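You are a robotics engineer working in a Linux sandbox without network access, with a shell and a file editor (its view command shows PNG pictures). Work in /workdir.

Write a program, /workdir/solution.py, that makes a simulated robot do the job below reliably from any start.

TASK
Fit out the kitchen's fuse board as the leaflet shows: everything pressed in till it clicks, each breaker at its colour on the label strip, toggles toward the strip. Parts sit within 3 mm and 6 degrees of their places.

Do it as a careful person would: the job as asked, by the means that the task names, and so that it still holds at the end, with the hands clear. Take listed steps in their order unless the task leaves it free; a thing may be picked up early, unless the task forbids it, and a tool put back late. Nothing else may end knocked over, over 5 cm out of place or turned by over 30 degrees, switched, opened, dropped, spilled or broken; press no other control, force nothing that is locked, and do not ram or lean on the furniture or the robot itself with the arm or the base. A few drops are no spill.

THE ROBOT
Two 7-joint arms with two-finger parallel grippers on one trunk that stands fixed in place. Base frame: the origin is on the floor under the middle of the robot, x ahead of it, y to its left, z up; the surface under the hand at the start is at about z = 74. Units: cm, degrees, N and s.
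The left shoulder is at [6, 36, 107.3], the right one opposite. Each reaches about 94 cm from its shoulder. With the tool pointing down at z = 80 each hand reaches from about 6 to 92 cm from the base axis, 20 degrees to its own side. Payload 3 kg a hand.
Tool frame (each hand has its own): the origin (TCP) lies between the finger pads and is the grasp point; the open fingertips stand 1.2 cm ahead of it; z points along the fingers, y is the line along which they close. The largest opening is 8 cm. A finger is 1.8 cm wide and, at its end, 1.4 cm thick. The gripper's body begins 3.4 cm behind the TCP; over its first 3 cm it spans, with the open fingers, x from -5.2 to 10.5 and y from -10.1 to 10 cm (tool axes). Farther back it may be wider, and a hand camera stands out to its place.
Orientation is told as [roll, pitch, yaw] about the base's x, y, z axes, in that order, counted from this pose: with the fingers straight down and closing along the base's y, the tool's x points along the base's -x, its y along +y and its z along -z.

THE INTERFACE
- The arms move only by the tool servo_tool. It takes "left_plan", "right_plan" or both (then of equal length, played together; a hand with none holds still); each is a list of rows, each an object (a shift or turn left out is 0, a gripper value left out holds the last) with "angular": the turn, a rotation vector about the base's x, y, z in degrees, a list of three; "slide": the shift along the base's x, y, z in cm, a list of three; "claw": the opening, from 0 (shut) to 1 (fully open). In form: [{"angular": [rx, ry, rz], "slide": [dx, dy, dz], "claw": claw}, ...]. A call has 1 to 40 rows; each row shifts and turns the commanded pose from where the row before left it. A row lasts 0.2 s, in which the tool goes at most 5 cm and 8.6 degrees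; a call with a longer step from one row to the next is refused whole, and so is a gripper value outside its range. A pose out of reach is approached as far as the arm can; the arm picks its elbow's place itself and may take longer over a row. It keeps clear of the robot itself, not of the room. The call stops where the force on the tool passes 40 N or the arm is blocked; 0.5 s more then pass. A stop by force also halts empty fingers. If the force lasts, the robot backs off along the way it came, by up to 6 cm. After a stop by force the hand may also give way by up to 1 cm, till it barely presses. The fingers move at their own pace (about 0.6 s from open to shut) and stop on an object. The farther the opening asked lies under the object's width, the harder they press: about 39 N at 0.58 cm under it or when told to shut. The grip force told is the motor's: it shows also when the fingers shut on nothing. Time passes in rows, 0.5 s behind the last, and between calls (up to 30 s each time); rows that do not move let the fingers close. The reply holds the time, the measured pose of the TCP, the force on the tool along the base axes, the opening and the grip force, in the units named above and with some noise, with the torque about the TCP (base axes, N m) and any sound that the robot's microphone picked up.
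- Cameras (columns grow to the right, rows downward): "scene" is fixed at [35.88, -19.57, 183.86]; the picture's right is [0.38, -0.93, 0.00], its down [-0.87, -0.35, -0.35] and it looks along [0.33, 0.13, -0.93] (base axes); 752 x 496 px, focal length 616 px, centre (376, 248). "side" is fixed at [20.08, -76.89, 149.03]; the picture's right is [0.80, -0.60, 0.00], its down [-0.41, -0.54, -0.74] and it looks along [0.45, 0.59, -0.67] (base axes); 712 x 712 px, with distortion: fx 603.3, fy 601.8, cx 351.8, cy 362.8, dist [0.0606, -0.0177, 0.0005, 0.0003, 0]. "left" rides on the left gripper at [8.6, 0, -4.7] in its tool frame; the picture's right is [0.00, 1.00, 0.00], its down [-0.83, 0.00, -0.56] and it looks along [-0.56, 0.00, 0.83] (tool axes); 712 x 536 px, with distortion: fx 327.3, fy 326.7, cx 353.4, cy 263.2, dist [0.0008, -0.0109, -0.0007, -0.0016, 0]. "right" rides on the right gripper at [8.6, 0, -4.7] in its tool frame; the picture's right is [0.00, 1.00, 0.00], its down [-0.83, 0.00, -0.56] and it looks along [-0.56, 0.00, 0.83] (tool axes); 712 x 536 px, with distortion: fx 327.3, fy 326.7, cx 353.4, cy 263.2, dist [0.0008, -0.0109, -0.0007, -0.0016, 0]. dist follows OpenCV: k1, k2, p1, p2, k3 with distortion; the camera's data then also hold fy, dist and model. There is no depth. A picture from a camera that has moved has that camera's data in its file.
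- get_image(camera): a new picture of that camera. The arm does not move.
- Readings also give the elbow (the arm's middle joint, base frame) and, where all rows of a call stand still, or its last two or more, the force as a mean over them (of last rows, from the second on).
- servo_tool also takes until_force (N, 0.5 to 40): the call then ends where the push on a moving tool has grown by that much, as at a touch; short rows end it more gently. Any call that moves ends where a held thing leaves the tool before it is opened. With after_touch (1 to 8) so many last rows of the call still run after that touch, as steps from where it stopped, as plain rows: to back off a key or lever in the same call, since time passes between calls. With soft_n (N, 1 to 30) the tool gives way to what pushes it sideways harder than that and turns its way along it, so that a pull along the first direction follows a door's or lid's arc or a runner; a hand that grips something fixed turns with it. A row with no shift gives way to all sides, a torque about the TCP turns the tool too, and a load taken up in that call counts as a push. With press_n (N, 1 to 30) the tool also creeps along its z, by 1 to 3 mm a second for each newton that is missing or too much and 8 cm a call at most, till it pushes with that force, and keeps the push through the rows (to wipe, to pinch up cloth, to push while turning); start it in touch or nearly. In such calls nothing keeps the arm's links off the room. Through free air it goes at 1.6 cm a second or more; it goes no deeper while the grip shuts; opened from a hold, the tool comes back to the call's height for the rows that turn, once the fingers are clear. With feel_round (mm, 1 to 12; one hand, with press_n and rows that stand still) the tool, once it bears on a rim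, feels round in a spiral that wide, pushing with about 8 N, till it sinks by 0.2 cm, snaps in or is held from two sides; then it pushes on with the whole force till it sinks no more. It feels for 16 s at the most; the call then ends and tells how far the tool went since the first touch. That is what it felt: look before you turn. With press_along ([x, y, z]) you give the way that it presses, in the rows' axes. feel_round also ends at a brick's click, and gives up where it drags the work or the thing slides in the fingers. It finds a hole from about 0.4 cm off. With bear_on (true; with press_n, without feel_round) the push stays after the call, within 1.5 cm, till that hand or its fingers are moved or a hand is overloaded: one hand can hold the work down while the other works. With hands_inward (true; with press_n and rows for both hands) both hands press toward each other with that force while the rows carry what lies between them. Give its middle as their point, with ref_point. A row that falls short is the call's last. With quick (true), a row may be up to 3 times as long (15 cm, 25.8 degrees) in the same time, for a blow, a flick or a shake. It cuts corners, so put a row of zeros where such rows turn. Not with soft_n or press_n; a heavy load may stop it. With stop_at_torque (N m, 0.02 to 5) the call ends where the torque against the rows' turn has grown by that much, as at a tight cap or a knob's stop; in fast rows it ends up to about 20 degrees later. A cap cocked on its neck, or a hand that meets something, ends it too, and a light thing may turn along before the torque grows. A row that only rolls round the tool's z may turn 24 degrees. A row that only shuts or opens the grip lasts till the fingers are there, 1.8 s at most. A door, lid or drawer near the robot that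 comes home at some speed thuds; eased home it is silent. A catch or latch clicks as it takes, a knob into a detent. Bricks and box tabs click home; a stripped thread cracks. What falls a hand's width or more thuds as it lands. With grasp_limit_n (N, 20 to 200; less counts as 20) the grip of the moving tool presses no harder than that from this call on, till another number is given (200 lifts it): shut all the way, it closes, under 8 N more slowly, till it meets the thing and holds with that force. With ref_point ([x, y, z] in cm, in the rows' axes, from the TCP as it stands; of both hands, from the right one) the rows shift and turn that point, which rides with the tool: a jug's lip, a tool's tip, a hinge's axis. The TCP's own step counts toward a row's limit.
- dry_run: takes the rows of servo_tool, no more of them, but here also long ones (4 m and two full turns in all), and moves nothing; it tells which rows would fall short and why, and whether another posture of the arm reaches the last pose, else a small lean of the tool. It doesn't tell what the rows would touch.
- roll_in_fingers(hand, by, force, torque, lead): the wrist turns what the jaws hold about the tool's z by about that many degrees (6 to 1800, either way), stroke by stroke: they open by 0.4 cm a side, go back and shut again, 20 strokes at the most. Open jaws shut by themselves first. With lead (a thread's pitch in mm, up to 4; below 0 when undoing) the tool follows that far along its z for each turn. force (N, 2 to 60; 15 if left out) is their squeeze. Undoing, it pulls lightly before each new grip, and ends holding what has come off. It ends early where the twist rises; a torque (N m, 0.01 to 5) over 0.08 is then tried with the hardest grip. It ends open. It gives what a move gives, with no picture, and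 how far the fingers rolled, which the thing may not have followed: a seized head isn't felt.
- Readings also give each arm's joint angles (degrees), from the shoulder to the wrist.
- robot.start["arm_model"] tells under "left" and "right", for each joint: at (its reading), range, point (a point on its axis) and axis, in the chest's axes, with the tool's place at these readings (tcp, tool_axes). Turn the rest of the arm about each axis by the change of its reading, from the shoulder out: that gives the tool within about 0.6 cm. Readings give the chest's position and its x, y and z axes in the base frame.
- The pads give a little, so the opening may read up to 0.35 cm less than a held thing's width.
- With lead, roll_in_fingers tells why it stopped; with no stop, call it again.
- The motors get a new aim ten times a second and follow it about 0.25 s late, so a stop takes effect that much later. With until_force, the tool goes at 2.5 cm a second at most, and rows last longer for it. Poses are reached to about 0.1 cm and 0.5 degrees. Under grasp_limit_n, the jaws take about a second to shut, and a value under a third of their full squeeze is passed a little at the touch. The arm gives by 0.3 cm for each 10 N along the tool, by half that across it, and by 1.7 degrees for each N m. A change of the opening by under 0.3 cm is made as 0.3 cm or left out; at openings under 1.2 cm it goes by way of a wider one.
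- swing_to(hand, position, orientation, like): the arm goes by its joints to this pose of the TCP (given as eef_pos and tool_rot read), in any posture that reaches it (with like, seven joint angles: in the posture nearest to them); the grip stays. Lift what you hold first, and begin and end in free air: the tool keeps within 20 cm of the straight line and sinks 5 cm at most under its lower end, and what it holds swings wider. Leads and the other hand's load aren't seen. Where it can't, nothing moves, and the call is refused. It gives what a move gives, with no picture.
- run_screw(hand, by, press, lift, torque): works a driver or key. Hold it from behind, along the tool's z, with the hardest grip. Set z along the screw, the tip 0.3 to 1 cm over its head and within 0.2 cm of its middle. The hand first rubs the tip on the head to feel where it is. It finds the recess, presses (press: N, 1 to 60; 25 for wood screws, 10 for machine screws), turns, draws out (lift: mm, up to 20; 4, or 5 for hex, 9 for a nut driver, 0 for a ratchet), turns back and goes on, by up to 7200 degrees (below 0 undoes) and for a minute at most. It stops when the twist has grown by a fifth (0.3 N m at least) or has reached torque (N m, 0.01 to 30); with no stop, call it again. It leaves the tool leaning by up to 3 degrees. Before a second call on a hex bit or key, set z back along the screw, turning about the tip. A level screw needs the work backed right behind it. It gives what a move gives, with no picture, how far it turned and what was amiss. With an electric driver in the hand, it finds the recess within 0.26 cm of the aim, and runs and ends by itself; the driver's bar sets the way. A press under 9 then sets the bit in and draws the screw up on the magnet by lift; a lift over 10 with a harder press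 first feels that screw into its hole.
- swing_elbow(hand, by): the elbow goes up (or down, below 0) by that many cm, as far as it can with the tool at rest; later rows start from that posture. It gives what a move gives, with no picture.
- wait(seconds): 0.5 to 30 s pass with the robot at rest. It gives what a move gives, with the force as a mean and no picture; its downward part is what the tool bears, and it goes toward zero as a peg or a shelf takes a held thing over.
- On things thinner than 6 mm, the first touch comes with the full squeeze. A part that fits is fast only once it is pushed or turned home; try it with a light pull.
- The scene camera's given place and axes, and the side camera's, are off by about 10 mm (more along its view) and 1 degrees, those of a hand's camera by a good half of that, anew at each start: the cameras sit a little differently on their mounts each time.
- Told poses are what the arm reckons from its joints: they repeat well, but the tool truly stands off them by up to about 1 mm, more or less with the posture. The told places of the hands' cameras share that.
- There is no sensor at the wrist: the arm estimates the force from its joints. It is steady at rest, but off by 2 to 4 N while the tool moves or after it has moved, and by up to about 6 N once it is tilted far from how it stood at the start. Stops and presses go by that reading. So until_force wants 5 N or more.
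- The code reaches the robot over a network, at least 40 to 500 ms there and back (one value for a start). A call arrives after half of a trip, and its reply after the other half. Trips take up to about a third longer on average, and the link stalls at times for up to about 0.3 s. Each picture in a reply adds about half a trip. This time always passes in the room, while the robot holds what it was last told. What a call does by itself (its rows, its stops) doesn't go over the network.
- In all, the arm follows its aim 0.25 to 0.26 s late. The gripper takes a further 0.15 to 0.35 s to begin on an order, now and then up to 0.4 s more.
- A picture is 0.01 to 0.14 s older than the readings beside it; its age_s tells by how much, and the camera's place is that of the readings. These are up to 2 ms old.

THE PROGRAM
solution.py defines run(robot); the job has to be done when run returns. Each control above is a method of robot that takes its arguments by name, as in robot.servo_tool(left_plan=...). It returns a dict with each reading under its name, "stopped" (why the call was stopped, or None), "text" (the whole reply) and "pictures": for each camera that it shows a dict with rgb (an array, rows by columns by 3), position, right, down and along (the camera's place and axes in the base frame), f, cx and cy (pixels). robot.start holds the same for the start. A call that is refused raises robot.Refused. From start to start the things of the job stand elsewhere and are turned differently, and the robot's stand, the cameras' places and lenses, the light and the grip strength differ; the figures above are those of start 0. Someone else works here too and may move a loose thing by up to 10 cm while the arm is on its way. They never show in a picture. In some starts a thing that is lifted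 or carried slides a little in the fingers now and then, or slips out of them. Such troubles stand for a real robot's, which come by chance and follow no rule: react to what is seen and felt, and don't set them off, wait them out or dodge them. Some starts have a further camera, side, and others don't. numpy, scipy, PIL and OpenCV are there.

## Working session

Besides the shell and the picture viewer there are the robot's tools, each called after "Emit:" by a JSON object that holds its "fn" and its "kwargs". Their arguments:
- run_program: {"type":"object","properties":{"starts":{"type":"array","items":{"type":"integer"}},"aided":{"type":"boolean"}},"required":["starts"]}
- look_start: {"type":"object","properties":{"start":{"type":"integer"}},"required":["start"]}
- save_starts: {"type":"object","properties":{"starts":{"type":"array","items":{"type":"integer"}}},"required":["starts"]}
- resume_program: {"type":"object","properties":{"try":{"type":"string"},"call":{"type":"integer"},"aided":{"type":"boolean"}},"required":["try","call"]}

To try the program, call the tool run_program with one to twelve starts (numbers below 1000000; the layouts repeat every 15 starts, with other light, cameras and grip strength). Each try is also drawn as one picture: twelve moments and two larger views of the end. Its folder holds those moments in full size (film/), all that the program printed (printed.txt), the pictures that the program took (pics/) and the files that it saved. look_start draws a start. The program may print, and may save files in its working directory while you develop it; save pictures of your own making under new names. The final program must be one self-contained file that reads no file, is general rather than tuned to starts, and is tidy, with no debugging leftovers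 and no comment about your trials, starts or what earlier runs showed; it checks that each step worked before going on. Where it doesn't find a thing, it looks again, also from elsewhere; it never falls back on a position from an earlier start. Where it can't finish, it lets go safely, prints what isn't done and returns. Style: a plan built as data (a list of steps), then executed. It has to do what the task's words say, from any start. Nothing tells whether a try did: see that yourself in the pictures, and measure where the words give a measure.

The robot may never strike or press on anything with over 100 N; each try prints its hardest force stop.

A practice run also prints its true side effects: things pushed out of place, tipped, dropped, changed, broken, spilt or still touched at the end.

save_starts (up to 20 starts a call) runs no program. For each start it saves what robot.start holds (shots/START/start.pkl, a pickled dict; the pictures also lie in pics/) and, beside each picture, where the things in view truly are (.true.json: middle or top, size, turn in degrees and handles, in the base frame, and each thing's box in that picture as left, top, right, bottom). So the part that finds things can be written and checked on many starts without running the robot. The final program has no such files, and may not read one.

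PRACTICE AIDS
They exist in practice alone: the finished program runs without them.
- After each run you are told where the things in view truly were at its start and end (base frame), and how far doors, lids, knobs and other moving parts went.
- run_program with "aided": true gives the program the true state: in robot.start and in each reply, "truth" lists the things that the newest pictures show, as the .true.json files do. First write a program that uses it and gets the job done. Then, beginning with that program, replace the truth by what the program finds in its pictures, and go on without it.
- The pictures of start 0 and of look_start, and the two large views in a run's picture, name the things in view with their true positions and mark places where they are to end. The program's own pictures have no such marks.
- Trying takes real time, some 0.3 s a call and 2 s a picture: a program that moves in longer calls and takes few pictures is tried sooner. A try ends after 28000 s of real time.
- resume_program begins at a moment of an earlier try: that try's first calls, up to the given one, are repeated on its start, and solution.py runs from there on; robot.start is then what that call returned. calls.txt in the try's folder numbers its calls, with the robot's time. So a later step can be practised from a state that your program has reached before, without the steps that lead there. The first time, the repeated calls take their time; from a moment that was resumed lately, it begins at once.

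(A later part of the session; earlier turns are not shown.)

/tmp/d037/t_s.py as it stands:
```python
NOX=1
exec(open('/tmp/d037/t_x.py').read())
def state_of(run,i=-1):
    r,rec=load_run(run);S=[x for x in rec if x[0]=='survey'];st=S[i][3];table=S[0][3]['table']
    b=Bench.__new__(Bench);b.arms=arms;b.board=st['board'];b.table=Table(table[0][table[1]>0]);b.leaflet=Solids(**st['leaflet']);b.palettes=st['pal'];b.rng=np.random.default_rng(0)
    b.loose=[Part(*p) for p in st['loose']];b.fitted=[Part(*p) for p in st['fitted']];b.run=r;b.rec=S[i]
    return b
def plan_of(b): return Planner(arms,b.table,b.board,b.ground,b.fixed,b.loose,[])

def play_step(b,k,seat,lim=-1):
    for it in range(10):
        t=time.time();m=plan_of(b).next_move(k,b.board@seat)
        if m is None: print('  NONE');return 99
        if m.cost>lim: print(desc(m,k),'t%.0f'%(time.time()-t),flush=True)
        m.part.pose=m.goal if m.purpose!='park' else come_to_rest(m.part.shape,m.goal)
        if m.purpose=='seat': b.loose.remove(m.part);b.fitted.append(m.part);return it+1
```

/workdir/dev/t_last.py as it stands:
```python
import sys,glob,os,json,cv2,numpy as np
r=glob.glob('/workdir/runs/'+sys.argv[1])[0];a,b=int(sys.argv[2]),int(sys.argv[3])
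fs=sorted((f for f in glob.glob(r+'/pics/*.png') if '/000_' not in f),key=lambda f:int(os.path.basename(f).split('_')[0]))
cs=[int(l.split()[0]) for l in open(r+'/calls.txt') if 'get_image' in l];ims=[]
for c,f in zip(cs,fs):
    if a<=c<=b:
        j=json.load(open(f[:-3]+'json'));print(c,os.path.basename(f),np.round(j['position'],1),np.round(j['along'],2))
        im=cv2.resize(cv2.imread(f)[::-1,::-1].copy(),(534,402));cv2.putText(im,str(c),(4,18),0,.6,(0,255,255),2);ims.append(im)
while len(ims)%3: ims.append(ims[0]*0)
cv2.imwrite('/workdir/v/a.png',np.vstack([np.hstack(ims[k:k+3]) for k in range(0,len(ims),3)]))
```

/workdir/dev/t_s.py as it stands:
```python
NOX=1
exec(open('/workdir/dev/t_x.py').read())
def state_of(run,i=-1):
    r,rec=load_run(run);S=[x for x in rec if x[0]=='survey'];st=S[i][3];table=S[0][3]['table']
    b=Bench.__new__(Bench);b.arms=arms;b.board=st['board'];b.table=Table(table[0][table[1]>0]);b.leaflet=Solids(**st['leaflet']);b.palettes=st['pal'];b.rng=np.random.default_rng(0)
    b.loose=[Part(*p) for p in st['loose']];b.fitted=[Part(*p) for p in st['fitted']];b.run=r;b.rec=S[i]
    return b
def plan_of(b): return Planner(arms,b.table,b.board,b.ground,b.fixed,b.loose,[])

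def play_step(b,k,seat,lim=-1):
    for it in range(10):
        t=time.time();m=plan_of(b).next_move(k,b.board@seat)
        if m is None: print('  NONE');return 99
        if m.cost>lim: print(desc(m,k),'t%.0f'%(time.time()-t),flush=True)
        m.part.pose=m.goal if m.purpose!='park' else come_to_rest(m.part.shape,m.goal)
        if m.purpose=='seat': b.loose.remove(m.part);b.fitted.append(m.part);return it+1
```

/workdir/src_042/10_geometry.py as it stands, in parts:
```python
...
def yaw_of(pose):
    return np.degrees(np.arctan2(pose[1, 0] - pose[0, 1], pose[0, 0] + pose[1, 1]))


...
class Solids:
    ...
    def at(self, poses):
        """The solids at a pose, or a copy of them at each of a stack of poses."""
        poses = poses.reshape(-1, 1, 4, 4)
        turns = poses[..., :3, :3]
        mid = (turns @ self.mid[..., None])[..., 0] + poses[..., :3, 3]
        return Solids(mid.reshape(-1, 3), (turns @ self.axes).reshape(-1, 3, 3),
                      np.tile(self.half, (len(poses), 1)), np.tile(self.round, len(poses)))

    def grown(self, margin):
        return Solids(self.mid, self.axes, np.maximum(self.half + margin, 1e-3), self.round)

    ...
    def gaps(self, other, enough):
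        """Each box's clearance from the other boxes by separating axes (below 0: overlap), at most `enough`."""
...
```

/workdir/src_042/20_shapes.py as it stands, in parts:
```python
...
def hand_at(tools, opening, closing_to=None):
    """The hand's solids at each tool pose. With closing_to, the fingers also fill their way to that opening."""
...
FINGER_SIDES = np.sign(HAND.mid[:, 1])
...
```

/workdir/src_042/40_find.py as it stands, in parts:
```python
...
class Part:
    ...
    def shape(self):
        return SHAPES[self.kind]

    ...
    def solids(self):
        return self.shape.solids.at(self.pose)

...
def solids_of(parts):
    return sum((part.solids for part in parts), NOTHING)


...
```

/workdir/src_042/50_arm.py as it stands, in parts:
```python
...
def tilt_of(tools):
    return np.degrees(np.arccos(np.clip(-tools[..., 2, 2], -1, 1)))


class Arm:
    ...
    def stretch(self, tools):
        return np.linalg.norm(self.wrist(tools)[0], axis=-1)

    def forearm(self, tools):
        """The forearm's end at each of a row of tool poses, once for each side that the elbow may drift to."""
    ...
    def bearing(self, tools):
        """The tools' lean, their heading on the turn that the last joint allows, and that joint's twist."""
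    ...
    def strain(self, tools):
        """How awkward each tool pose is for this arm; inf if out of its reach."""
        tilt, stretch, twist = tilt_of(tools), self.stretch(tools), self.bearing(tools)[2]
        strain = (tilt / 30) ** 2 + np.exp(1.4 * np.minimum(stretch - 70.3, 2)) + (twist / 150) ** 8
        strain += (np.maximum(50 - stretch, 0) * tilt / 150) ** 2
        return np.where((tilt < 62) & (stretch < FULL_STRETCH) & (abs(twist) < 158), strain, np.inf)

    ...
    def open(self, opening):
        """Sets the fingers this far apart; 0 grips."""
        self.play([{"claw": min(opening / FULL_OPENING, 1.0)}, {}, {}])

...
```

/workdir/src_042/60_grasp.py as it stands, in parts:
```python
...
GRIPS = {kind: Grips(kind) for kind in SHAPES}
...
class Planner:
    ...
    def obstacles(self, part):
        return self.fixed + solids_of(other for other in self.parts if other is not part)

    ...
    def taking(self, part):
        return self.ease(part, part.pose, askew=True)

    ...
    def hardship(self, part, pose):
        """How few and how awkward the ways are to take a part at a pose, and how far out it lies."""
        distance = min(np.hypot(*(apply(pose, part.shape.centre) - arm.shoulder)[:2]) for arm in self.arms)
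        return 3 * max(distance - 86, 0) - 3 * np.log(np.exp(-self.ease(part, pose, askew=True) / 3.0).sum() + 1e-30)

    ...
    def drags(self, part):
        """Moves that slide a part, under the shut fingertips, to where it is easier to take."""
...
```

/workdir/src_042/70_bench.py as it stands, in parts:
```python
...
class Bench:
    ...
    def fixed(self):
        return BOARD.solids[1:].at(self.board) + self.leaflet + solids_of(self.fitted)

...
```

Emit:
{"fn": "run_program", "kwargs": {"starts": [1230,1231,1233,1234,1237,1240,1241,1242,1243,1244], "aided": true}}

```text
start 1230: the program ran to its end; ended at 1323 s after 596 calls; force stops 0; side effects: none; picture: runs/043_start1230/film.png
truly, at the start (base frame, cm): cable grommet middle [75.0, 25.3, 74.8], turned -89.0 degrees; cable grommet middle [63.1, -57.7, 74.8], turned -113.0 degrees; cable grommet middle [86.3, -57.7, 74.8], turned -99.0 degrees; green earth bar middle [94.5, -38.2, 75.2], turned -99.0 degrees; blue neutral bar middle [88.1, 11.6, 75.2], turned -63.0 degrees; blue neutral bar middle [82.4, 25.5, 75.2], turned -110.0 degrees; red main switch middle [78.1, 4.5, 77.6], turned -78.0 degrees; black trip switch middle [64.2, 5.4, 77.6], turned -118.0 degrees; purple breaker middle [59.8, -45.3, 77.6], turned -81.0 degrees; blue breaker middle [62.7, 19.9, 77.6], turned -96.0 degrees; orange breaker middle [73.2, -48.0, 77.6], turned -65.0 degrees; green breaker middle [77.2, 19.3, 77.6], turned -92.0 degrees; white blank middle [63.9, 28.7, 77.3], turned -53.0 degrees; black trip switch middle [74.5, -39.4, 77.6], turned -75.0 degrees; purple breaker middle [63.1, 12.5, 77.6], turned -73.0 degrees; purple breaker middle [62.1, -52.4, 77.6], turned -78.0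 degrees
truly, at the end (base frame, cm): cable grommet middle [83.2, -27.0, 75.7], turned -105.0 degrees; cable grommet middle [83.2, -7.0, 75.7], turned 88.0 degrees; cable grommet middle [83.2, -17.0, 75.7], turned -74.0 degrees; green earth bar middle [78.6, -7.0, 76.8], turned -90.0 degrees; blue neutral bar middle [78.6, -27.0, 76.8], turned -90.0 degrees; blue neutral bar middle [78.6, -17.0, 76.8], turned -90.0 degrees; red main switch middle [71.5, -4.4, 79.4], turned -90.0 degrees; black trip switch middle [71.5, -20.6, 79.4], turned -90.0 degrees; purple breaker middle [71.5, -10.7, 79.4], turned -90.0 degrees; blue breaker middle [71.5, -12.5, 79.4], turned -90.0 degrees; orange breaker middle [71.5, -14.3, 79.4], turned -90.0 degrees; green breaker middle [71.5, -28.7, 79.4], turned -90.0 degrees; white blank middle [71.5, -30.5, 79.1], turned -90.0 degrees; black trip switch middle [71.5, -8.0, 79.4], turned -90.0 degrees; purple breaker middle [71.5, -25.1, 79.4], turned -90.0 degrees; purple breaker middle [71.5, -23.3, 79.4], turned -90.0 degrees
All parts clicked home.
real 1230 s, 596 calls, 445 MB

start 1231: the program ran to its end; ended at 1070 s after 573 calls; force stops 0; side effects: none; picture: runs/043_start1231/film.png
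truly, at the start (base frame, cm): cable grommet middle [81.8, 25.2, 74.8], turned -105.0 degrees; cable grommet middle [72.0, -64.5, 74.8], turned -126.0 degrees; cable grommet middle [89.7, -56.6, 74.8], turned -74.0 degrees; green earth bar middle [88.7, -43.0, 75.2], turned -73.0 degrees; blue neutral bar middle [79.3, 8.6, 75.2], turned -98.0 degrees; blue neutral bar middle [84.1, 18.2, 75.2], turned -62.0 degrees; red main switch middle [71.5, 2.3, 77.6], turned -90.0 degrees; black trip switch middle [64.0, 8.3, 77.6], turned -85.0 degrees; purple breaker middle [63.9, -44.8, 77.6], turned -85.0 degrees; blue breaker middle [63.9, 18.3, 77.6], turned -67.0 degrees; orange breaker middle [74.6, -47.4, 77.6], turned -85.0 degrees; green breaker middle [74.4, 18.1, 77.6], turned -116.0 degrees; white blank middle [70.2, 31.9, 77.3], turned -80.0 degrees; black trip switch middle [76.9, -41.7, 77.6], turned -107.0 degrees; purple breaker middle [63.0, 13.0, 77.6], turned -90.0 degrees; purple breaker middle [64.6, -53.3, 77.6], turned -88.0 degrees
truly, at the end (base frame, cm): cable grommet middle [83.2, -27.0, 75.7], turned -111.0 degrees; cable grommet middle [83.2, -7.0, 75.7], turned -137.0 degrees; cable grommet middle [83.2, -17.0, 75.7], turned -64.0 degrees; green earth bar middle [78.6, -7.0, 76.8], turned -90.0 degrees; blue neutral bar middle [78.6, -27.0, 76.8], turned -90.0 degrees; blue neutral bar middle [78.6, -17.0, 76.8], turned -90.0 degrees; red main switch middle [71.5, -4.4, 79.4], turned -90.0 degrees; black trip switch middle [71.5, -20.6, 79.4], turned -90.0 degrees; purple breaker middle [71.5, -10.7, 79.4], turned -90.0 degrees; blue breaker middle [71.5, -12.5, 79.4], turned -90.0 degrees; orange breaker middle [71.5, -14.3, 79.4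], turned -90.0 degrees; green breaker middle [71.5, -28.7, 79.4], turned -90.0 degrees; white blank middle [71.5, -30.5, 79.1], turned -90.0 degrees; black trip switch middle [71.5, -8.0, 79.4], turned -90.0 degrees; purple breaker middle [71.5, -25.1, 79.4], turned -90.0 degrees; purple breaker middle [71.5, -23.3, 79.4], turned -90.0 degrees
All parts clicked home.
real 1062 s, 573 calls, 445 MB

start 1233: the program ran to its end; ended at 1115 s after 599 calls; force stops 1, the hardest at 44 N; side effects: none; picture: runs/043_start1233/film.png
truly, at the start (base frame, cm): cable grommet middle [78.5, 26.9, 74.8], turned -72.0 degrees; cable grommet middle [71.6, -59.1, 74.8], turned -77.0 degrees; cable grommet middle [79.9, -57.1, 74.8], turned -101.0 degrees; green earth bar middle [85.1, -40.6, 75.2], turned -78.0 degrees; blue neutral bar middle [88.9, 12.3, 75.2], turned -97.0 degrees; blue neutral bar middle [87.3, 22.0, 75.2], turned -71.0 degrees; red main switch middle [78.7, 3.6, 77.6], turned -101.0 degrees; black trip switch middle [61.3, 5.8, 77.6], turned -75.0 degrees; purple breaker middle [62.5, -45.7, 77.6], turned -86.0 degrees; blue breaker middle [63.0, 20.9, 77.6], turned -83.0 degrees; orange breaker middle [74.6, -35.4, 77.6], turned -89.0 degrees; green breaker middle [78.4, 18.9, 77.6], turned -70.0 degrees; white blank middle [65.9, 27.6, 77.3], turned -120.0 degrees; black trip switch middle [75.1, -41.9, 77.6], turned -102.0 degrees; purple breaker middle [61.5, 15.9, 77.6], turned -88.0 degrees; purple breaker middle [59.9, -52.7, 77.6], turned -108.0 degrees
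truly, at the end (base frame, cm): cable grommet middle [83.2, -27.0, 75.7], turned -105.0 degrees; cable grommet middle [83.2, -7.0, 75.7], turned 52.0 degrees; cable grommet middle [83.2, -17.0, 75.7], turned -170.0 degrees; green earth bar middle [78.6, -7.0, 76.8], turned -90.0 degrees; blue neutral bar middle [78.6, -27.0, 76.8], turned -90.0 degrees; blue neutral bar middle [78.6, -17.0, 76.8], turned -90.0 degrees; red main switch middle [71.5, -4.4, 79.4], turned -90.0 degrees; black trip switch middle [71.5, -8.0, 79.4], turned -90.0 degrees; purple breaker middle [71.5, -23.3, 79.4], turned -90.0 degrees; blue breaker middle [71.5, -12.5, 79.4], turned -90.0 degrees; orange breaker middle [71.5, -14.3, 79.4], turned -90.0 degrees; green breaker middle [71.5, -28.7, 79.4], turned -90.0 degrees; white blank middle [71.5, -30.5, 79.1], turned -90.0 degrees; black trip switch middle [71.5, -20.6, 79.4], turned -90.0 degrees; purple breaker middle [71.5, -25.1, 79.4], turned -90.0 degrees; purple breaker middle [71.5, -10.7, 79.4], turned -90.0 degrees
All parts clicked home.
real 1112 s, 599 calls, 445 MB

start 1234: the program ran to its end; ended at 1152 s after 627 calls; force stops 0; side effects: none; picture: runs/043_start1234/film.png
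truly, at the start (base frame, cm): cable grommet middle [77.5, 28.3, 74.8], turned -97.0 degrees; cable grommet middle [72.8, -62.0, 74.8], turned -92.0 degrees; cable grommet middle [91.8, -56.7, 74.8], turned -118.0 degrees; green earth bar middle [88.4, -40.0, 75.2], turned -72.0 degrees; blue neutral bar middle [82.3, 8.8, 75.2], turned -76.0 degrees; blue neutral bar middle [85.1, 22.7, 75.2], turned -65.0 degrees; red main switch middle [74.3, 7.4, 77.6], turned -85.0 degrees; black trip switch middle [63.9, 6.5, 77.6], turned -114.0 degrees; purple breaker middle [59.4, -46.2, 77.6], turned -77.0 degrees; blue breaker middle [60.6, 17.9, 77.6], turned -86.0 degrees; orange breaker middle [76.0, -48.0, 77.6], turned -112.0 degrees; green breaker middle [71.1, 20.9, 77.6], turned -87.0 degrees; white blank middle [59.7, 27.2, 77.3], turned -76.0 degrees; black trip switch middle [75.6, -37.8, 77.6], turned -82.0 degrees; purple breaker middle [63.2, 13.1, 77.6], turned -94.0 degrees; purple breaker middle [59.0, -53.5, 77.6], turned -95.0 degrees
truly, at the end (base frame, cm): cable grommet middle [83.2, -17.0, 75.7], turned -100.0 degrees; cable grommet middle [83.2, -7.0, 75.7], turned -132.0 degrees; cable grommet middle [83.2, -27.0, 75.7], turned 77.0 degrees; green earth bar middle [78.6, -7.0, 76.8], turned -90.0 degrees; blue neutral bar middle [78.6, -27.0, 76.8], turned -90.0 degrees; blue neutral bar middle [78.6, -17.0, 76.8], turned -90.0 degrees; red main switch middle [71.5, -4.4, 79.4], turned -90.0 degrees; black trip switch middle [71.5, -8.0, 79.4], turned -90.0 degrees; purple breaker middle [71.5, -23.3, 79.4], turned -90.0 degrees; blue breaker middle [71.5, -12.5, 79.4], turned -90.0 degrees; orange breaker middle [71.5, -14.3, 79.4],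 turned -90.0 degrees; green breaker middle [71.5, -28.7, 79.4], turned -90.0 degrees; white blank middle [71.5, -30.5, 79.1], turned -90.0 degrees; black trip switch middle [71.5, -20.6, 79.4], turned -90.0 degrees; purple breaker middle [71.5, -25.1, 79.4], turned -90.0 degrees; purple breaker middle [71.5, -10.7, 79.4], turned -90.0 degrees
All parts clicked home.
real 1144 s, 627 calls, 445 MB

start 1237: the program ran to its end; ended at 1817 s after 766 calls; force stops 0; side effects: none; picture: runs/043_start1237/film.png
truly, at the start (base frame, cm): cable grommet middle [82.2, 29.5, 74.8], turned -94.0 degrees; cable grommet middle [65.3, -63.9, 74.8], turned -126.0 degrees; cable grommet middle [89.3, -56.7, 74.8], turned -85.0 degrees; green earth bar middle [86.0, -47.2, 75.2], turned -69.0 degrees; blue neutral bar middle [87.0, 8.9, 75.2], turned -60.0 degrees; blue neutral bar middle [86.7, 24.2, 75.2], turned -95.0 degrees; red main switch middle [75.7, 6.5, 77.6], turned -70.0 degrees; black trip switch middle [59.8, 6.2, 77.6], turned -102.0 degrees; purple breaker middle [59.1, -48.1, 77.6], turned -96.0 degrees; blue breaker middle [64.6, 19.5, 77.6], turned -66.0 degrees; orange breaker middle [71.3, -46.7, 77.6], turned -81.0 degrees; green breaker middle [79.1, 20.7, 77.6], turned -94.0 degrees; white blank middle [62.6, 26.9, 77.3], turned -83.0 degrees; black trip switch middle [76.8, -41.4, 77.6], turned -88.0 degrees; purple breaker middle [59.2, 11.6, 77.6], turned -94.0 degrees; purple breaker middle [64.2, -53.8, 77.6], turned -93.0 degrees
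truly, at the end (base frame, cm): cable grommet middle [83.2, -27.0, 75.7], turned -118.0 degrees; cable grommet middle [83.2, -7.0, 75.7], turned -159.0 degrees; cable grommet middle [83.2, -17.0, 75.7], turned -60.0 degrees; green earth bar middle [78.6, -7.0, 76.8], turned -90.0 degrees; blue neutral bar middle [78.6, -27.0, 76.8], turned -90.0 degrees; blue neutral bar middle [78.6, -17.0, 76.8], turned -90.0 degrees; red main switch middle [71.5, -4.4, 79.5], turned -91.0 degrees; black trip switch middle [71.5, -20.6, 79.4], turned -90.0 degrees; purple breaker middle [71.5, -23.3, 79.4], turned -90.0 degrees; blue breaker middle [71.5, -12.5, 79.4], turned -90.0 degrees; orange breaker middle [71.5, -14.3, 79.4], turned -90.0 degrees; green breaker middle [71.5, -28.7, 79.4], turned -91.0 degrees; white blank middle [71.5, -30.5, 79.1], turned -90.0 degrees; black trip switch middle [71.5, -8.0, 79.5], turned -90.0 degrees; purple breaker middle [71.5, -10.7, 79.5], turned -90.0 degrees; purple breaker middle [71.5, -25.1, 79.4], turned -90.0 degrees
label 2 of the strip: the part left the fingers; looking again.
label 5 of the strip: the part left the fingers; looking again.
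label 12 of the strip: the part left the fingers; looking again.
All parts clicked home.
real 1677 s, 766 calls, 455 MB

start 1240: the program ran to its end; ended at 1561 s after 701 calls; force stops 0; side effects: none; picture: runs/043_start1240/film.png
truly, at the start (base frame, cm): cable grommet middle [75.5, 29.5, 74.8], turned -52.0 degrees; cable grommet middle [67.5, -65.6, 74.8], turned -78.0 degrees; cable grommet middle [74.4, -46.9, 74.8], turned -97.0 degrees; green earth bar middle [84.3, -37.7, 75.2], turned -117.0 degrees; blue neutral bar middle [72.2, 9.9, 75.2], turned -94.0 degrees; blue neutral bar middle [85.8, 23.3, 75.2], turned -112.0 degrees; red main switch middle [76.0, 2.2, 77.6], turned -91.0 degrees; black trip switch middle [59.1, 5.9, 77.6], turned -89.0 degrees; purple breaker middle [63.0, -48.9, 77.6], turned -110.0 degrees; blue breaker middle [64.4, 18.1, 77.6], turned -83.0 degrees; orange breaker middle [82.4, -50.1, 77.6], turned -90.0 degrees; green breaker middle [74.6, 17.1, 77.6], turned -98.0 degrees; white blank middle [63.2, 24.4, 77.3], turned -98.0 degrees; black trip switch middle [73.4, -40.6, 77.6], turned -80.0 degrees; purple breaker middle [61.3, 12.4, 77.6], turned -108.0 degrees; purple breaker middle [62.9, -54.5, 77.6], turned -89.0 degrees
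truly, at the end (base frame, cm): cable grommet middle [83.2, -17.0, 75.7], turned -121.0 degrees; cable grommet middle [83.2, -7.0, 75.7], turned -111.0 degrees; cable grommet middle [83.2, -27.0, 75.7], turned -52.0 degrees; green earth bar middle [78.6, -7.0, 76.8], turned -90.0 degrees; blue neutral bar middle [78.6, -27.0, 76.8], turned -90.0 degrees; blue neutral bar middle [78.6, -17.0, 76.8], turned -90.0 degrees; red main switch middle [71.5, -4.4, 79.4], turned -90.0 degrees; black trip switch middle [71.5, -8.0, 79.4], turned -90.0 degrees; purple breaker middle [71.5, -10.7, 79.4], turned -90.0 degrees; blue breaker middle [71.5, -12.5, 79.4], turned -90.0 degrees; orange breaker middle [71.5, -14.3, 79.4], turned -90.0 degrees; green breaker middle [71.5, -28.7, 79.4], turned -90.0 degrees; white blank middle [71.5, -30.5, 79.1], turned -90.0 degrees; black trip switch middle [71.5, -20.6, 79.4], turned -90.0 degrees; purple breaker middle [71.5, -23.3, 79.4], turned -90.0 degrees; purple breaker middle [71.5, -25.1, 79.4], turned -90.0 degrees
left rib: the part left the fingers; looking again.
label 12 of the strip: the part left the fingers; looking again.
All parts clicked home.
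real 1450 s, 701 calls, 455 MB

start 1241: the program ran to its end; ended at 1890 s after 790 calls; force stops 0; side effects: none; picture: runs/043_start1241/film.png
truly, at the start (base frame, cm): cable grommet middle [76.8, 25.8, 74.8], turned -105.0 degrees; cable grommet middle [67.7, -64.0, 74.8], turned -82.0 degrees; cable grommet middle [87.4, -45.6, 74.8], turned -77.0 degrees; green earth bar middle [83.2, -42.8, 75.2], turned -88.0 degrees; blue neutral bar middle [85.9, 6.2, 75.2], turned -96.0 degrees; blue neutral bar middle [83.9, 22.2, 75.2], turned -109.0 degrees; red main switch middle [78.8, 5.9, 77.6], turned -75.0 degrees; black trip switch middle [62.0, 3.9, 77.6], turned -92.0 degrees; purple breaker middle [62.4, -47.8, 77.6], turned -71.0 degrees; blue breaker middle [59.1, 20.7, 77.6], turned -83.0 degrees; orange breaker middle [74.8, -47.4, 77.6], turned -88.0 degrees; green breaker middle [74.4, 20.6, 77.6], turned -84.0 degrees; white blank middle [65.2, 29.9, 77.3], turned -95.0 degrees; black trip switch middle [75.7, -39.6, 77.6], turned -92.0 degrees; purple breaker middle [60.1, 15.4, 77.6], turned -80.0 degrees; purple breaker middle [63.4, -53.4, 77.6], turned -101.0 degrees
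truly, at the end (base frame, cm): cable grommet middle [83.2, -27.0, 75.7], turned -98.0 degrees; cable grommet middle [83.2, -7.0, 75.7], turned -132.0 degrees; cable grommet middle [83.2, -17.0, 75.7], turned -56.0 degrees; green earth bar middle [78.6, -7.0, 76.8], turned -90.0 degrees; blue neutral bar middle [78.6, -27.0, 76.8], turned -90.0 degrees; blue neutral bar middle [78.6, -17.0, 76.8], turned -90.0 degrees; red main switch middle [71.5, -4.4, 79.4], turned -90.0 degrees; black trip switch middle [71.5, -8.0, 79.4], turned -90.0 degrees; purple breaker middle [62.4, -47.8, 77.6], turned -71.0 degrees; blue breaker middle [71.5, -12.5, 79.4], turned -90.0 degrees; orange breaker middle [81.4, -11.8, 77.7], turned -28.0 degrees; green breaker middle [74.4, 20.6, 77.6], turned -84.0 degrees; white blank middle [65.2, 29.9, 77.3], turned -95.0 degrees; black trip switch middle [75.7, -39.6, 77.6], turned -92.0 degrees; purple breaker middle [60.1, 15.4, 77.6], turned -80.0 degrees; purple breaker middle [71.5, -10.7, 79.4], turned -90.0 degrees
left rib: the hand met something on its way down to the green bar; looking again.
right rib: the part left the fingers; looking again.
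right rib: the blue bar is not where it was seen; looking again.
label 5 of the strip: the part left the fingers; looking again.
label 5 of the strip: no grip on the orange module was found; looking again.
label 5 of the strip: no grip on the orange module was found; looking again.
label 5 of the strip: no grip on the orange module was found; looking again.
Stopped: no grip on the orange module was found. Not fitted: orange module at label 5 of the strip; green module at label 6 of the strip; white module at label 7 of the strip; black module at label 8 of the strip; purple module at label 9 of the strip; purple module at label 10 of the strip; orange module at label 11 of the strip; green module at label 12 of the strip; white module at label 13 of the strip.
real 1918 s, 790 calls, 513 MB

start 1242: the program ran to its end; ended at 1836 s after 786 calls; force stops 0; side effects: none; picture: runs/043_start1242/film.png
truly, at the start (base frame, cm): cable grommet middle [83.9, 19.1, 74.8], turned -80.0 degrees; cable grommet middle [65.4, -60.9, 74.8], turned -94.0 degrees; cable grommet middle [86.4, -57.9, 74.8], turned -101.0 degrees; green earth bar middle [86.6, -38.7, 75.2], turned -98.0 degrees; blue neutral bar middle [84.1, 7.1, 75.2], turned -73.0 degrees; blue neutral bar middle [90.1, 17.1, 75.2], turned -99.0 degrees; red main switch middle [73.3, 8.0, 77.6], turned -98.0 degrees; black trip switch middle [62.5, 4.0, 77.6], turned -53.0 degrees; purple breaker middle [60.7, -46.5, 77.6], turned -84.0 degrees; blue breaker middle [63.2, 20.1, 77.6], turned -89.0 degrees; orange breaker middle [72.2, -48.2, 77.6], turned -94.0 degrees; green breaker middle [76.5, 19.4, 77.6], turned -96.0 degrees; white blank middle [65.4, 30.3, 77.3], turned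 -98.0 degrees; black trip switch middle [75.9, -41.0, 77.6], turned -64.0 degrees; purple breaker middle [62.9, 14.5, 77.6], turned -105.0 degrees; purple breaker middle [59.2, -54.4, 77.6], turned -105.0 degrees
truly, at the end (base frame, cm): cable grommet middle [83.2, -27.0, 75.7], turned -79.0 degrees; cable grommet middle [83.2, -7.0, 75.7], turned -169.0 degrees; cable grommet middle [83.2, -17.0, 75.7], turned -116.0 degrees; green earth bar middle [78.6, -7.0, 76.8], turned -90.0 degrees; blue neutral bar middle [78.6, -27.0, 76.8], turned -90.0 degrees; blue neutral bar middle [78.6, -17.0, 76.8], turned -90.0 degrees; red main switch middle [71.5, -4.4, 79.4], turned -90.0 degrees; black trip switch middle [71.5, -20.6, 79.4], turned -90.0 degrees; purple breaker middle [71.5, -23.3, 79.4], turned -90.0 degrees; blue breaker middle [71.5, -12.5, 79.4], turned -90.0 degrees; orange breaker middle [71.5, -14.3, 79.4], turned -90.0 degrees; green breaker middle [71.5, -28.7, 79.4], turned -90.0 degrees; white blank middle [71.5, -30.5, 79.1], turned -90.0 degrees; black trip switch middle [71.5, -8.0, 79.4], turned -90.0 degrees; purple breaker middle [71.5, -25.1, 79.4], turned -89.0 degrees; purple breaker middle [71.5, -10.7, 79.4], turned -90.0 degrees
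label 1 of the strip: the part left the fingers; looking again.
label 1 of the strip: the part left the fingers; looking again.
label 2 of the strip: the part left the fingers; looking again.
All parts clicked home.
real 1672 s, 786 calls, 461 MB

start 1243: the program ran to its end; ended at 1175 s after 630 calls; force stops 0; side effects: none; picture: runs/043_start1243/film.png
truly, at the start (base frame, cm): cable grommet middle [84.6, 32.8, 74.8], turned -77.0 degrees; cable grommet middle [70.6, -55.8, 74.8], turned -119.0 degrees; cable grommet middle [90.9, -46.7, 74.8], turned -101.0 degrees; green earth bar middle [85.7, -31.9, 75.2], turned -109.0 degrees; blue neutral bar middle [90.3, 16.3, 75.2], turned -104.0 degrees; blue neutral bar middle [90.5, 30.0, 75.2], turned -95.0 degrees; red main switch middle [74.3, 15.3, 77.6], turned -74.0 degrees; black trip switch middle [64.2, 17.3, 77.6], turned -91.0 degrees; purple breaker middle [60.4, -39.0, 77.6], turned -95.0 degrees; blue breaker middle [64.4, 27.7, 77.6], turned -81.0 degrees; orange breaker middle [76.9, -36.4, 77.6], turned -88.0 degrees; green breaker middle [77.4, 27.7, 77.6], turned -83.0 degrees; white blank middle [60.7, 34.7, 77.3], turned -72.0 degrees; black trip switch middle [76.0, -29.5, 77.6], turned -89.0 degrees; purple breaker middle [62.2, 22.9, 77.6], turned -92.0 degrees; purple breaker middle [70.7, -48.0, 77.6], turned -80.0 degrees
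truly, at the end (base frame, cm): cable grommet middle [83.2, 3.0, 75.7], turned -104.0 degrees; cable grommet middle [83.2, -7.0, 75.7], turned -162.0 degrees; cable grommet middle [83.2, -17.0, 75.7], turned -116.0 degrees; green earth bar middle [78.6, 3.0, 76.8], turned -90.0 degrees; blue neutral bar middle [78.6, -17.0, 76.8], turned -90.0 degrees; blue neutral bar middle [78.6, -7.0, 76.8], turned -90.0 degrees; red main switch middle [71.5, 5.6, 79.4], turned -90.0 degrees; black trip switch middle [71.5, 2.0, 79.4], turned -90.0 degrees; purple breaker middle [71.5, -0.7, 79.4], turned -90.0 degrees; blue breaker middle [71.5, -2.5, 79.4], turned -90.0 degrees; orange breaker middle [71.5, -4.3, 79.4], turned -90.0 degrees; green breaker middle [71.5, -18.7, 79.4], turned -90.0 degrees; white blank middle [71.5, -20.5, 79.1], turned -90.0 degrees; black trip switch middle [71.5, -10.6, 79.4], turned -90.0 degrees; purple breaker middle [71.5, -15.1, 79.4], turned -90.0 degrees; purple breaker middle [71.5, -13.3, 79.4], turned -90.0 degrees
left rib: the hand met something on its way down to the green bar; looking again.
All parts clicked home.
real 1146 s, 630 calls, 445 MB

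start 1244: the program ran to its end; ended at 1192 s after 607 calls; force stops 0; side effects: none; picture: runs/043_start1244/film.png
truly, at the start (base frame, cm): cable grommet middle [77.6, 29.3, 74.8], turned -119.0 degrees; cable grommet middle [72.6, -54.3, 74.8], turned -91.0 degrees; cable grommet middle [77.4, -60.2, 74.8], turned -69.0 degrees; green earth bar middle [93.6, -36.8, 75.2], turned -106.0 degrees; blue neutral bar middle [84.5, 5.3, 75.2], turned -74.0 degrees; blue neutral bar middle [80.8, 18.3, 75.2], turned -97.0 degrees; red main switch middle [72.4, 6.8, 77.6], turned -84.0 degrees; black trip switch middle [60.0, 2.2, 77.6], turned -82.0 degrees; purple breaker middle [59.2, -47.7, 77.6], turned -95.0 degrees; blue breaker middle [61.7, 8.2, 77.6], turned -107.0 degrees; orange breaker middle [75.8, -45.8, 77.6], turned -80.0 degrees; green breaker middle [73.6, 19.9, 77.6], turned -78.0 degrees; white blank middle [65.8, 26.2, 77.3], turned -102.0 degrees; black trip switch middle [76.6, -38.6, 77.6], turned -95.0 degrees; purple breaker middle [61.7, 15.4, 77.6], turned -81.0 degrees; purple breaker middle [64.6, -53.2, 77.6], turned -99.0 degrees
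truly, at the end (base frame, cm): cable grommet middle [83.2, -27.0, 75.7], turned -95.0 degrees; cable grommet middle [83.2, -17.0, 75.7], turned -127.0 degrees; cable grommet middle [83.2, -7.0, 75.7], turned -135.0 degrees; green earth bar middle [78.6, -7.0, 76.8], turned -90.0 degrees; blue neutral bar middle [78.6, -27.0, 76.8], turned -90.0 degrees; blue neutral bar middle [78.6, -17.0, 76.8], turned -90.0 degrees; red main switch middle [71.5, -4.4, 79.4], turned -90.0 degrees; black trip switch middle [71.5, -8.0, 79.4], turned -90.0 degrees; purple breaker middle [71.5, -10.7, 79.4], turned -90.0 degrees; blue breaker middle [71.5, -12.5, 79.4], turned -90.0 degrees; orange breaker middle [71.5, -14.3, 79.4], turned -90.0 degrees; green breaker middle [71.5, -28.7, 79.4], turned -90.0 degrees; white blank middle [71.5, -30.5, 79.1], turned -90.0 degrees; black trip switch middle [71.5, -20.6, 79.4], turned -90.0 degrees; purple breaker middle [71.5, -25.1, 79.4], turned -90.0 degrees; purple breaker middle [71.5, -23.3, 79.4], turned -90.0 degrees
All parts clicked home.
real 1173 s, 607 calls, 446 MB
```

```bash
cd /workdir; cp dev/final_040.py solution.py
```

```text
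(no output)
```

```bash
cd /workdir; grep -nE "^MOVE|INSPECT|^  !|leant" runs/043_start1241/log.txt | cut -c1-230; python3 dev/t_last.py 043_start1241 775 790; grep -n "leant" runs/04[23]*/log.txt | cut -c1-300
```

```text
30:MOVE c43 for grommet left hole: right grommet [ 67.75 -64.01  74.82] w3.0/4.6 tilt20 head50 st58.7 -> SEAT tilt20 head0 st68.9 cost 2.3 t19.3
58:MOVE c67 for grommet middle hole: right grommet [ 87.41 -45.57  74.82] w3.0/4.6 tilt15 head158 st69.6 -> SEAT tilt15 head180 st67.0 cost 2.1 t1.2
83:MOVE c89 for grommet right hole: left grommet [76.81 25.8  74.82] w3.0/4.6 tilt10 head-81 st62.8 -> park[71.52 -7.99] up0 tilt10 head-30 st67.4 cost 7.7 t9.6
101:MOVE c107 for grommet right hole: right grommet [71.52 -7.99 77.12] w3.0/4.6 tilt5 head45 st61.5 -> SEAT tilt5 head0 st68.0 cost 1.0 t7.6
125:MOVE c128 for green bar left rib: right green bar [ 83.23 -42.75  75.25] w7.0/8.0 tilt0 head182 st69.5 -> SEAT tilt0 head180 st70.0 cost 5.5 t0.9
132:  !take: the hand met something on its way down to the green bar
167:  INSPECT green bar [ 83.22 -42.73  75.25] q0.80 4 -> [ 83.23 -42.8   75.25] up[ 0. -0.  1.] q1.01 [('green earth bar', [83.2, -42.8, 75.2], 0)]
169:MOVE c187 for green bar left rib: right green bar [ 83.23 -42.8   75.25] w7.0/8.0 tilt0 head2 st69.5 -> SEAT tilt0 head0 st70.0 cost 4.8 t3.2
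194:MOVE c209 for blue bar middle rib: left blue bar [83.93 22.24 75.25] w7.0/8.0 tilt10 head-19 st68.1 -> park[71.52 -7.99] up0 tilt10 head-30 st67.5 cost 8.0 t6.7
211:MOVE c226 for blue bar middle rib: right blue bar [71.52 -7.99 77.55] w7.0/8.0 tilt5 head-30 st62.1 -> SEAT tilt5 head0 st65.4 cost 1.0 t4.7
235:MOVE c247 for blue bar right rib: left red module [78.77  5.92 77.64] w4.5/6.1 tilt10 head-75 st68.5 -> park[78.52 30.01] up0 tilt10 head-30 st61.7 cost 0.8 t5.7
251:MOVE c263 for blue bar right rib: left blue bar [85.91  6.18 75.25] w7.0/8.0 tilt25 head-202 st70.4 -> park[ 71.52 -10.99] up0 tilt25 head-165 st67.9 cost 19.4 t2.3
262:  !set_down: the part left the fingers
294:  INSPECT blue bar [81.91  4.19 74.69] q1.01 4 -> [81.89  4.18 74.69] up[1. 0. 0.] q1.01 [('blue neutral bar', [81.8, 4.2, 74.7], 90)]
296:MOVE c323 for blue bar right rib: left blue bar [81.89  4.18 74.69] w0.0/0.0 tilt15 head-15 st70.5 -> drag[78.25  5.09] up90 tilt15 head-15 st65.7 cost 59.4 t72.2
311:  INSPECT blue bar [77.06  5.47 74.69] q1.00 4 -> [77.32  5.52 74.69] up[ 1. -0.  0.] q1.25 [('blue neutral bar', [77.3, 5.5, 74.7], 90)]
312:MOVE c342 for blue bar right rib: left blue bar [77.32  5.52 74.69] w2.5/4.1 tilt5 head-108 st69.8 -> park[69.94  5.14] up90 tilt5 head60 st64.6 cost 44.2 t66.9
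331:MOVE c361 for blue bar right rib: right blue bar [71.02  4.51 74.69] w2.5/4.1 tilt5 head60 st70.2 -> park[ 76.61 -65.36] up90 tilt5 head-60 st69.2 cost 30.6 t73.6
335:MOVE c365 for blue bar right rib: right blue bar [70.6   5.24 74.69] w2.5/4.1 tilt5 head60 st70.3 -> park[ 76.61 -65.36] up90 tilt5 head-60 st69.2 cost 30.7 t68.5
350:MOVE c380 for blue bar right rib: right blue bar [ 75.52 -65.99  74.69] w7.0/8.0 tilt30 head30 st63.2 -> park[ 75.36 -66.27] up15 tilt45 head-120 st68.6 cost 14.3 t38.3
355:  !reach: the blue bar is not where it was seen
388:  INSPECT blue bar [ 77.09 -64.94  74.69] q1.22 4 -> [ 77.08 -64.94  74.69] up[1. 0. 0.] q0.99 [('blue neutral bar', [77.0, -64.9, 74.7], 90)]
390:MOVE c435 for blue bar right rib: right blue bar [ 77.08 -64.94  74.69] w2.5/4.1 tilt5 head117 st67.6 -> park[ 72.27 -65.99] up90 tilt5 head90 st63.1 cost 24.9 t33.3
406:MOVE c451 for blue bar right rib: right blue bar [ 71.02 -65.99  74.69] w7.0/8.0 tilt30 head0 st56.8 -> park[ 66.52 -67.81] up15 tilt45 head-90 st70.0 cost 15.7 t34.9
429:  INSPECT blue bar [ 66.52 -67.49  75.25] q1.00 4 -> [ 66.44 -67.91  75.25] up[-0.  0.  1.] q1.03 [('blue neutral bar', [66.4, -67.9, 75.2], 0)]
430:MOVE c478 for blue bar right rib: right blue bar [ 66.44 -67.91  75.25] w7.0/8.0 tilt0 head-90 st60.6 -> SEAT tilt0 head0 st65.1 cost 0.6 t1.9
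456:MOVE c501 for red module label 1 of the strip: left red module [78.52 29.99 77.63] w4.5/6.1 tilt5 head-30 st63.1 -> SEAT tilt5 head-90 st67.6 cost 0.1 t2.6
483:MOVE c525 for black module label 2 of the strip: right black module [62.03  3.9  77.63] w4.5/6.1 tilt0 head87 st60.2 -> SEAT tilt0 head90 st62.5 cost 0.0 t3.3
510:MOVE c549 for purple module label 3 of the strip: right purple module [ 63.39 -53.44  77.63] w4.5/6.1 tilt0 head79 st51.6 -> SEAT tilt0 head90 st61.5 cost 0.9 t0.4
536:MOVE c572 for blue module label 4 of the strip: right blue module [59.13 20.77 77.63] w4.5/6.1 tilt0 head97 st69.1 -> SEAT tilt0 head90 st60.9 cost 1.1 t0.3
561:MOVE c594 for orange module label 5 of the strip: right orange module [ 74.77 -47.38  77.63] w4.5/6.1 tilt0 head92 st61.3 -> SEAT tilt0 head90 st60.3 cost 0.9 t0.4
571:  !press_home: the part left the fingers
601:  INSPECT orange module [ 81.45 -11.74  77.75] q0.42 4 -> [ 81.44 -11.79  77.86] up[ 0.29 -0.92 -0.25] q0.44 [('orange breaker', [81.4, -11.8, 77.7], 106)]
603:  !choose: no grip on the orange module was found
632:  INSPECT orange module [ 81.45 -11.75  77.76] q0.46 4 -> [ 81.42 -11.76  77.86] up[ 0.29 -0.92 -0.25] q0.45 [('orange breaker', [81.4, -11.8, 77.7], 106)]
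634:  !choose: no grip on the orange module was found
663:  INSPECT orange module [ 81.43 -11.73  77.8 ] q0.42 4 -> [ 81.42 -11.75  77.87] up[ 0.29 -0.92 -0.25] q0.45 [('orange breaker', [81.4, -11.8, 77.7], 106)]
665:  !choose: no grip on the orange module was found
694:  INSPECT orange module [ 81.47 -11.73  77.76] q0.44 4 -> [ 81.43 -11.75  77.86] up[ 0.29 -0.92 -0.25] q0.45 [('orange breaker', [81.4, -11.8, 77.7], 106)]
696:  !choose: no grip on the orange module was found
775 837_left.png [ 69.8  -0.6 101. ] [ 0.   -0.56 -0.83]
777 839_left.png [ 76.4 -15.5 101.2] [-0.24 -0.04 -0.97]
781 843_right.png [87.5 -9.8 90.6] [-0.54 -0.17 -0.83]
783 845_right.png [ 83.  -17.9  90.8] [-0.17  0.54 -0.83]
785 847_right.png [ 72.8 -14.4  90.8] [ 0.53  0.17 -0.83]
788 850_right.png [79.1 -5.9 90.8] [ 0.17 -0.53 -0.83]
```

View /workdir/v/a.png

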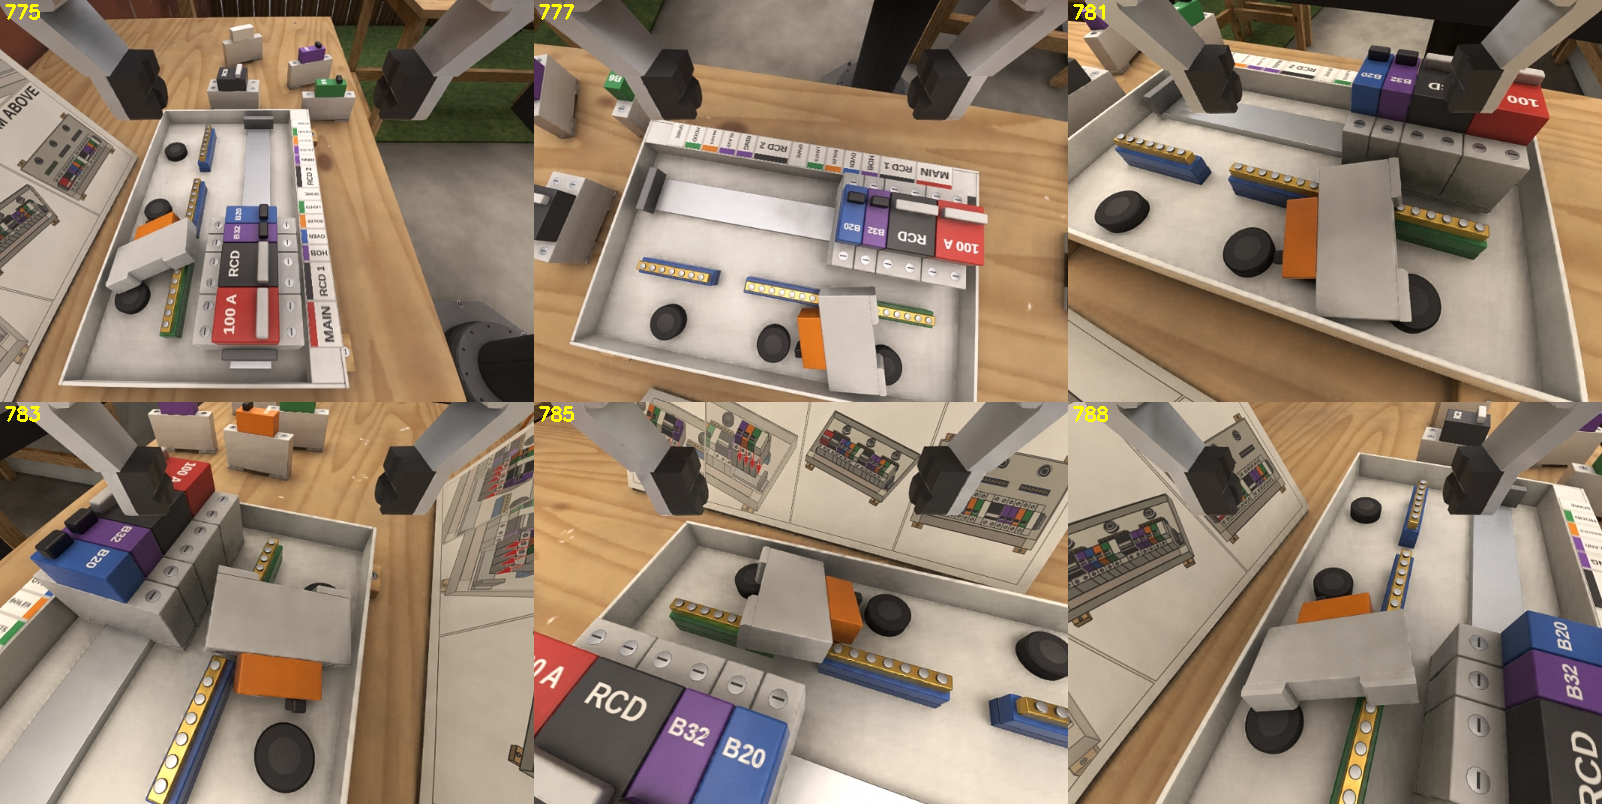

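```bash
cd /workdir; cat > dev/t_w2.py <<'E'
exec(open('/workdir/dev/t_s.py').read())
def why(pl,p,N=10):
    g=GRIPS[p.kind];T=g.at(p.pose,True);print(p.kind,p.centre,yaw_of(p.pose));print(p.pose)
    for a in arms:
        st=a.stretch(T);tw=a.bearing(T)[2]
        ok=np.isfinite(g.costs)&np.isfinite(a.strain(T))&(abs(T[...,2,1])<.7)
        if not ok.any(): continue
        idx=np.argwhere(ok);h=hand_at(T[ok],g.openings[ok],np.broadcast_to(g.widths,ok.shape)[ok]);h=h.grown(np.tile(0.2*(FINGER_SIDES==0),ok.sum())[:,None]);fa=a.forearm(T[ok])
        G=lambda o:np.c_[h.gaps(o,3).reshape(ok.sum(),-1),fa.gaps(o,3).reshape(ok.sum(),-1)]
        gr,fx,al=G(pl.ground),G(pl.fixed),G(solids_of(q for q in pl.parts if q is not p))
        good=np.flatnonzero(gr.min(1)>=.08);print(a.side,ok.sum(),len(good))
        for k in good[np.argsort(-(np.minimum(fx.min(1),.5)+.1*np.minimum(al.min(1),.5))[good])][:N]:
            i,j=idx[k];box=(h[k*10:k*10+10]+fa[k*3:k*3+3])[[fx[k].argmin()]];o=pl.fixed.gaps(box,3).argmin()
            print('  ',i,'w%.2f tilt %.0f st %.1f twist %.0f'%(g.widths[j],tilt_of(T[i,j]),st[i,j],tw[i,j]),g.tools[0,j,:3,3].round(1),'z',T[i,j,:3,2].round(2),'fixed %.2f (box %d vs %s) loose %.1f'%(fx[k].min(),fx[k].argmin(),pl.fixed.mid[o].round(1),al[k].min()))
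if __name__=='__main__':
    b=state_of(sys.argv[1],int(sys.argv[2]));p=next(q for q in b.loose if not q.standing);pl=plan_of(b);why(pl,p)
    print('taking',pl.taking(p).min(),'hardship',pl.hardship(p,p.pose));t=time.time()
    print([ (round(m.cost),m.goal[:2,3].round()) for m in pl.drags(p)],time.time()-t)
    print('overlap',p.shape.solids.grown(-.2).at(p.pose).gaps(pl.obstacles(p),0))
E
export OMP_NUM_THREADS=1; python3 dev/t_w2.py 043_start1241 -1
```

```text
orange module [ 81.428 -11.751  77.858] 174.92802642099332
[[-0.916 -0.344  0.206 80.679]
 [-0.278  0.173 -0.945 -8.316]
 [ 0.289 -0.923 -0.254 78.783]
 [ 0.     0.     0.     1.   ]]
right 24 19
   0 w6.20 tilt 15 st 71.1 twist 130 [ 0.6 -0.7  3.5] z [-0.09  0.24 -0.97] fixed -0.24 (box 1 vs [ 83.2 -17.   76. ]) loose 3.0
   0 w6.20 tilt 15 st 71.1 twist -50 [ 0.6 -0.7  3.5] z [-0.09  0.24 -0.97] fixed -0.24 (box 0 vs [ 83.2 -17.   76. ]) loose 3.0
   0 w4.62 tilt 19 st 63.2 twist 127 [ 3.8 -0.8  2.3] z [ 0.16  0.29 -0.94] fixed -0.44 (box 1 vs [ 78.6 -17.   77.7]) loose 3.0
   0 w4.62 tilt 19 st 63.2 twist -53 [ 3.8 -0.8  2.3] z [ 0.16  0.29 -0.94] fixed -0.44 (box 0 vs [ 78.6 -17.   77.7]) loose 3.0
   0 w4.62 tilt 23 st 61.9 twist -54 [ 3.8 -0.8  2.3] z [ 0.24  0.3  -0.92] fixed -0.48 (box 0 vs [ 78.6 -17.   77.7]) loose 3.0
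   0 w4.62 tilt 23 st 61.9 twist 126 [ 3.8 -0.8  2.3] z [ 0.24  0.3  -0.92] fixed -0.48 (box 1 vs [ 78.6 -17.   77.7]) loose 3.0
   0 w4.62 tilt 27 st 60.7 twist 126 [ 3.9 -0.8  2.3] z [ 0.33  0.31 -0.89] fixed -0.51 (box 1 vs [ 78.6 -17.   77.7]) loose 3.0
   0 w4.62 tilt 31 st 59.7 twist 125 [ 3.9 -0.8  2.3] z [ 0.4   0.32 -0.86] fixed -0.54 (box 1 vs [ 78.6 -17.   77.7]) loose 3.0
   0 w4.62 tilt 27 st 60.7 twist -54 [ 3.9 -0.8  2.3] z [ 0.33  0.31 -0.89] fixed -0.80 (box 8 vs [ 70.4 -12.5  82.7]) loose 3.0
   0 w4.62 tilt 35 st 59.0 twist 124 [ 3.9 -0.8  2.3] z [ 0.48  0.32 -0.81] fixed -1.10 (box 8 vs [ 71.5 -12.5  81.4]) loose 3.0
left 2 1
   0 w4.62 tilt 59 st 71.4 twist 97 [3.8 0.  2.3] z [ 0.8   0.31 -0.52] fixed -2.83 (box 6 vs [ 71.5 -12.5  81.4]) loose 3.0
taking inf hardship 207.23267
[] 0.14640522003173828
overlap [0. 0. 0. 0. 0.]
```

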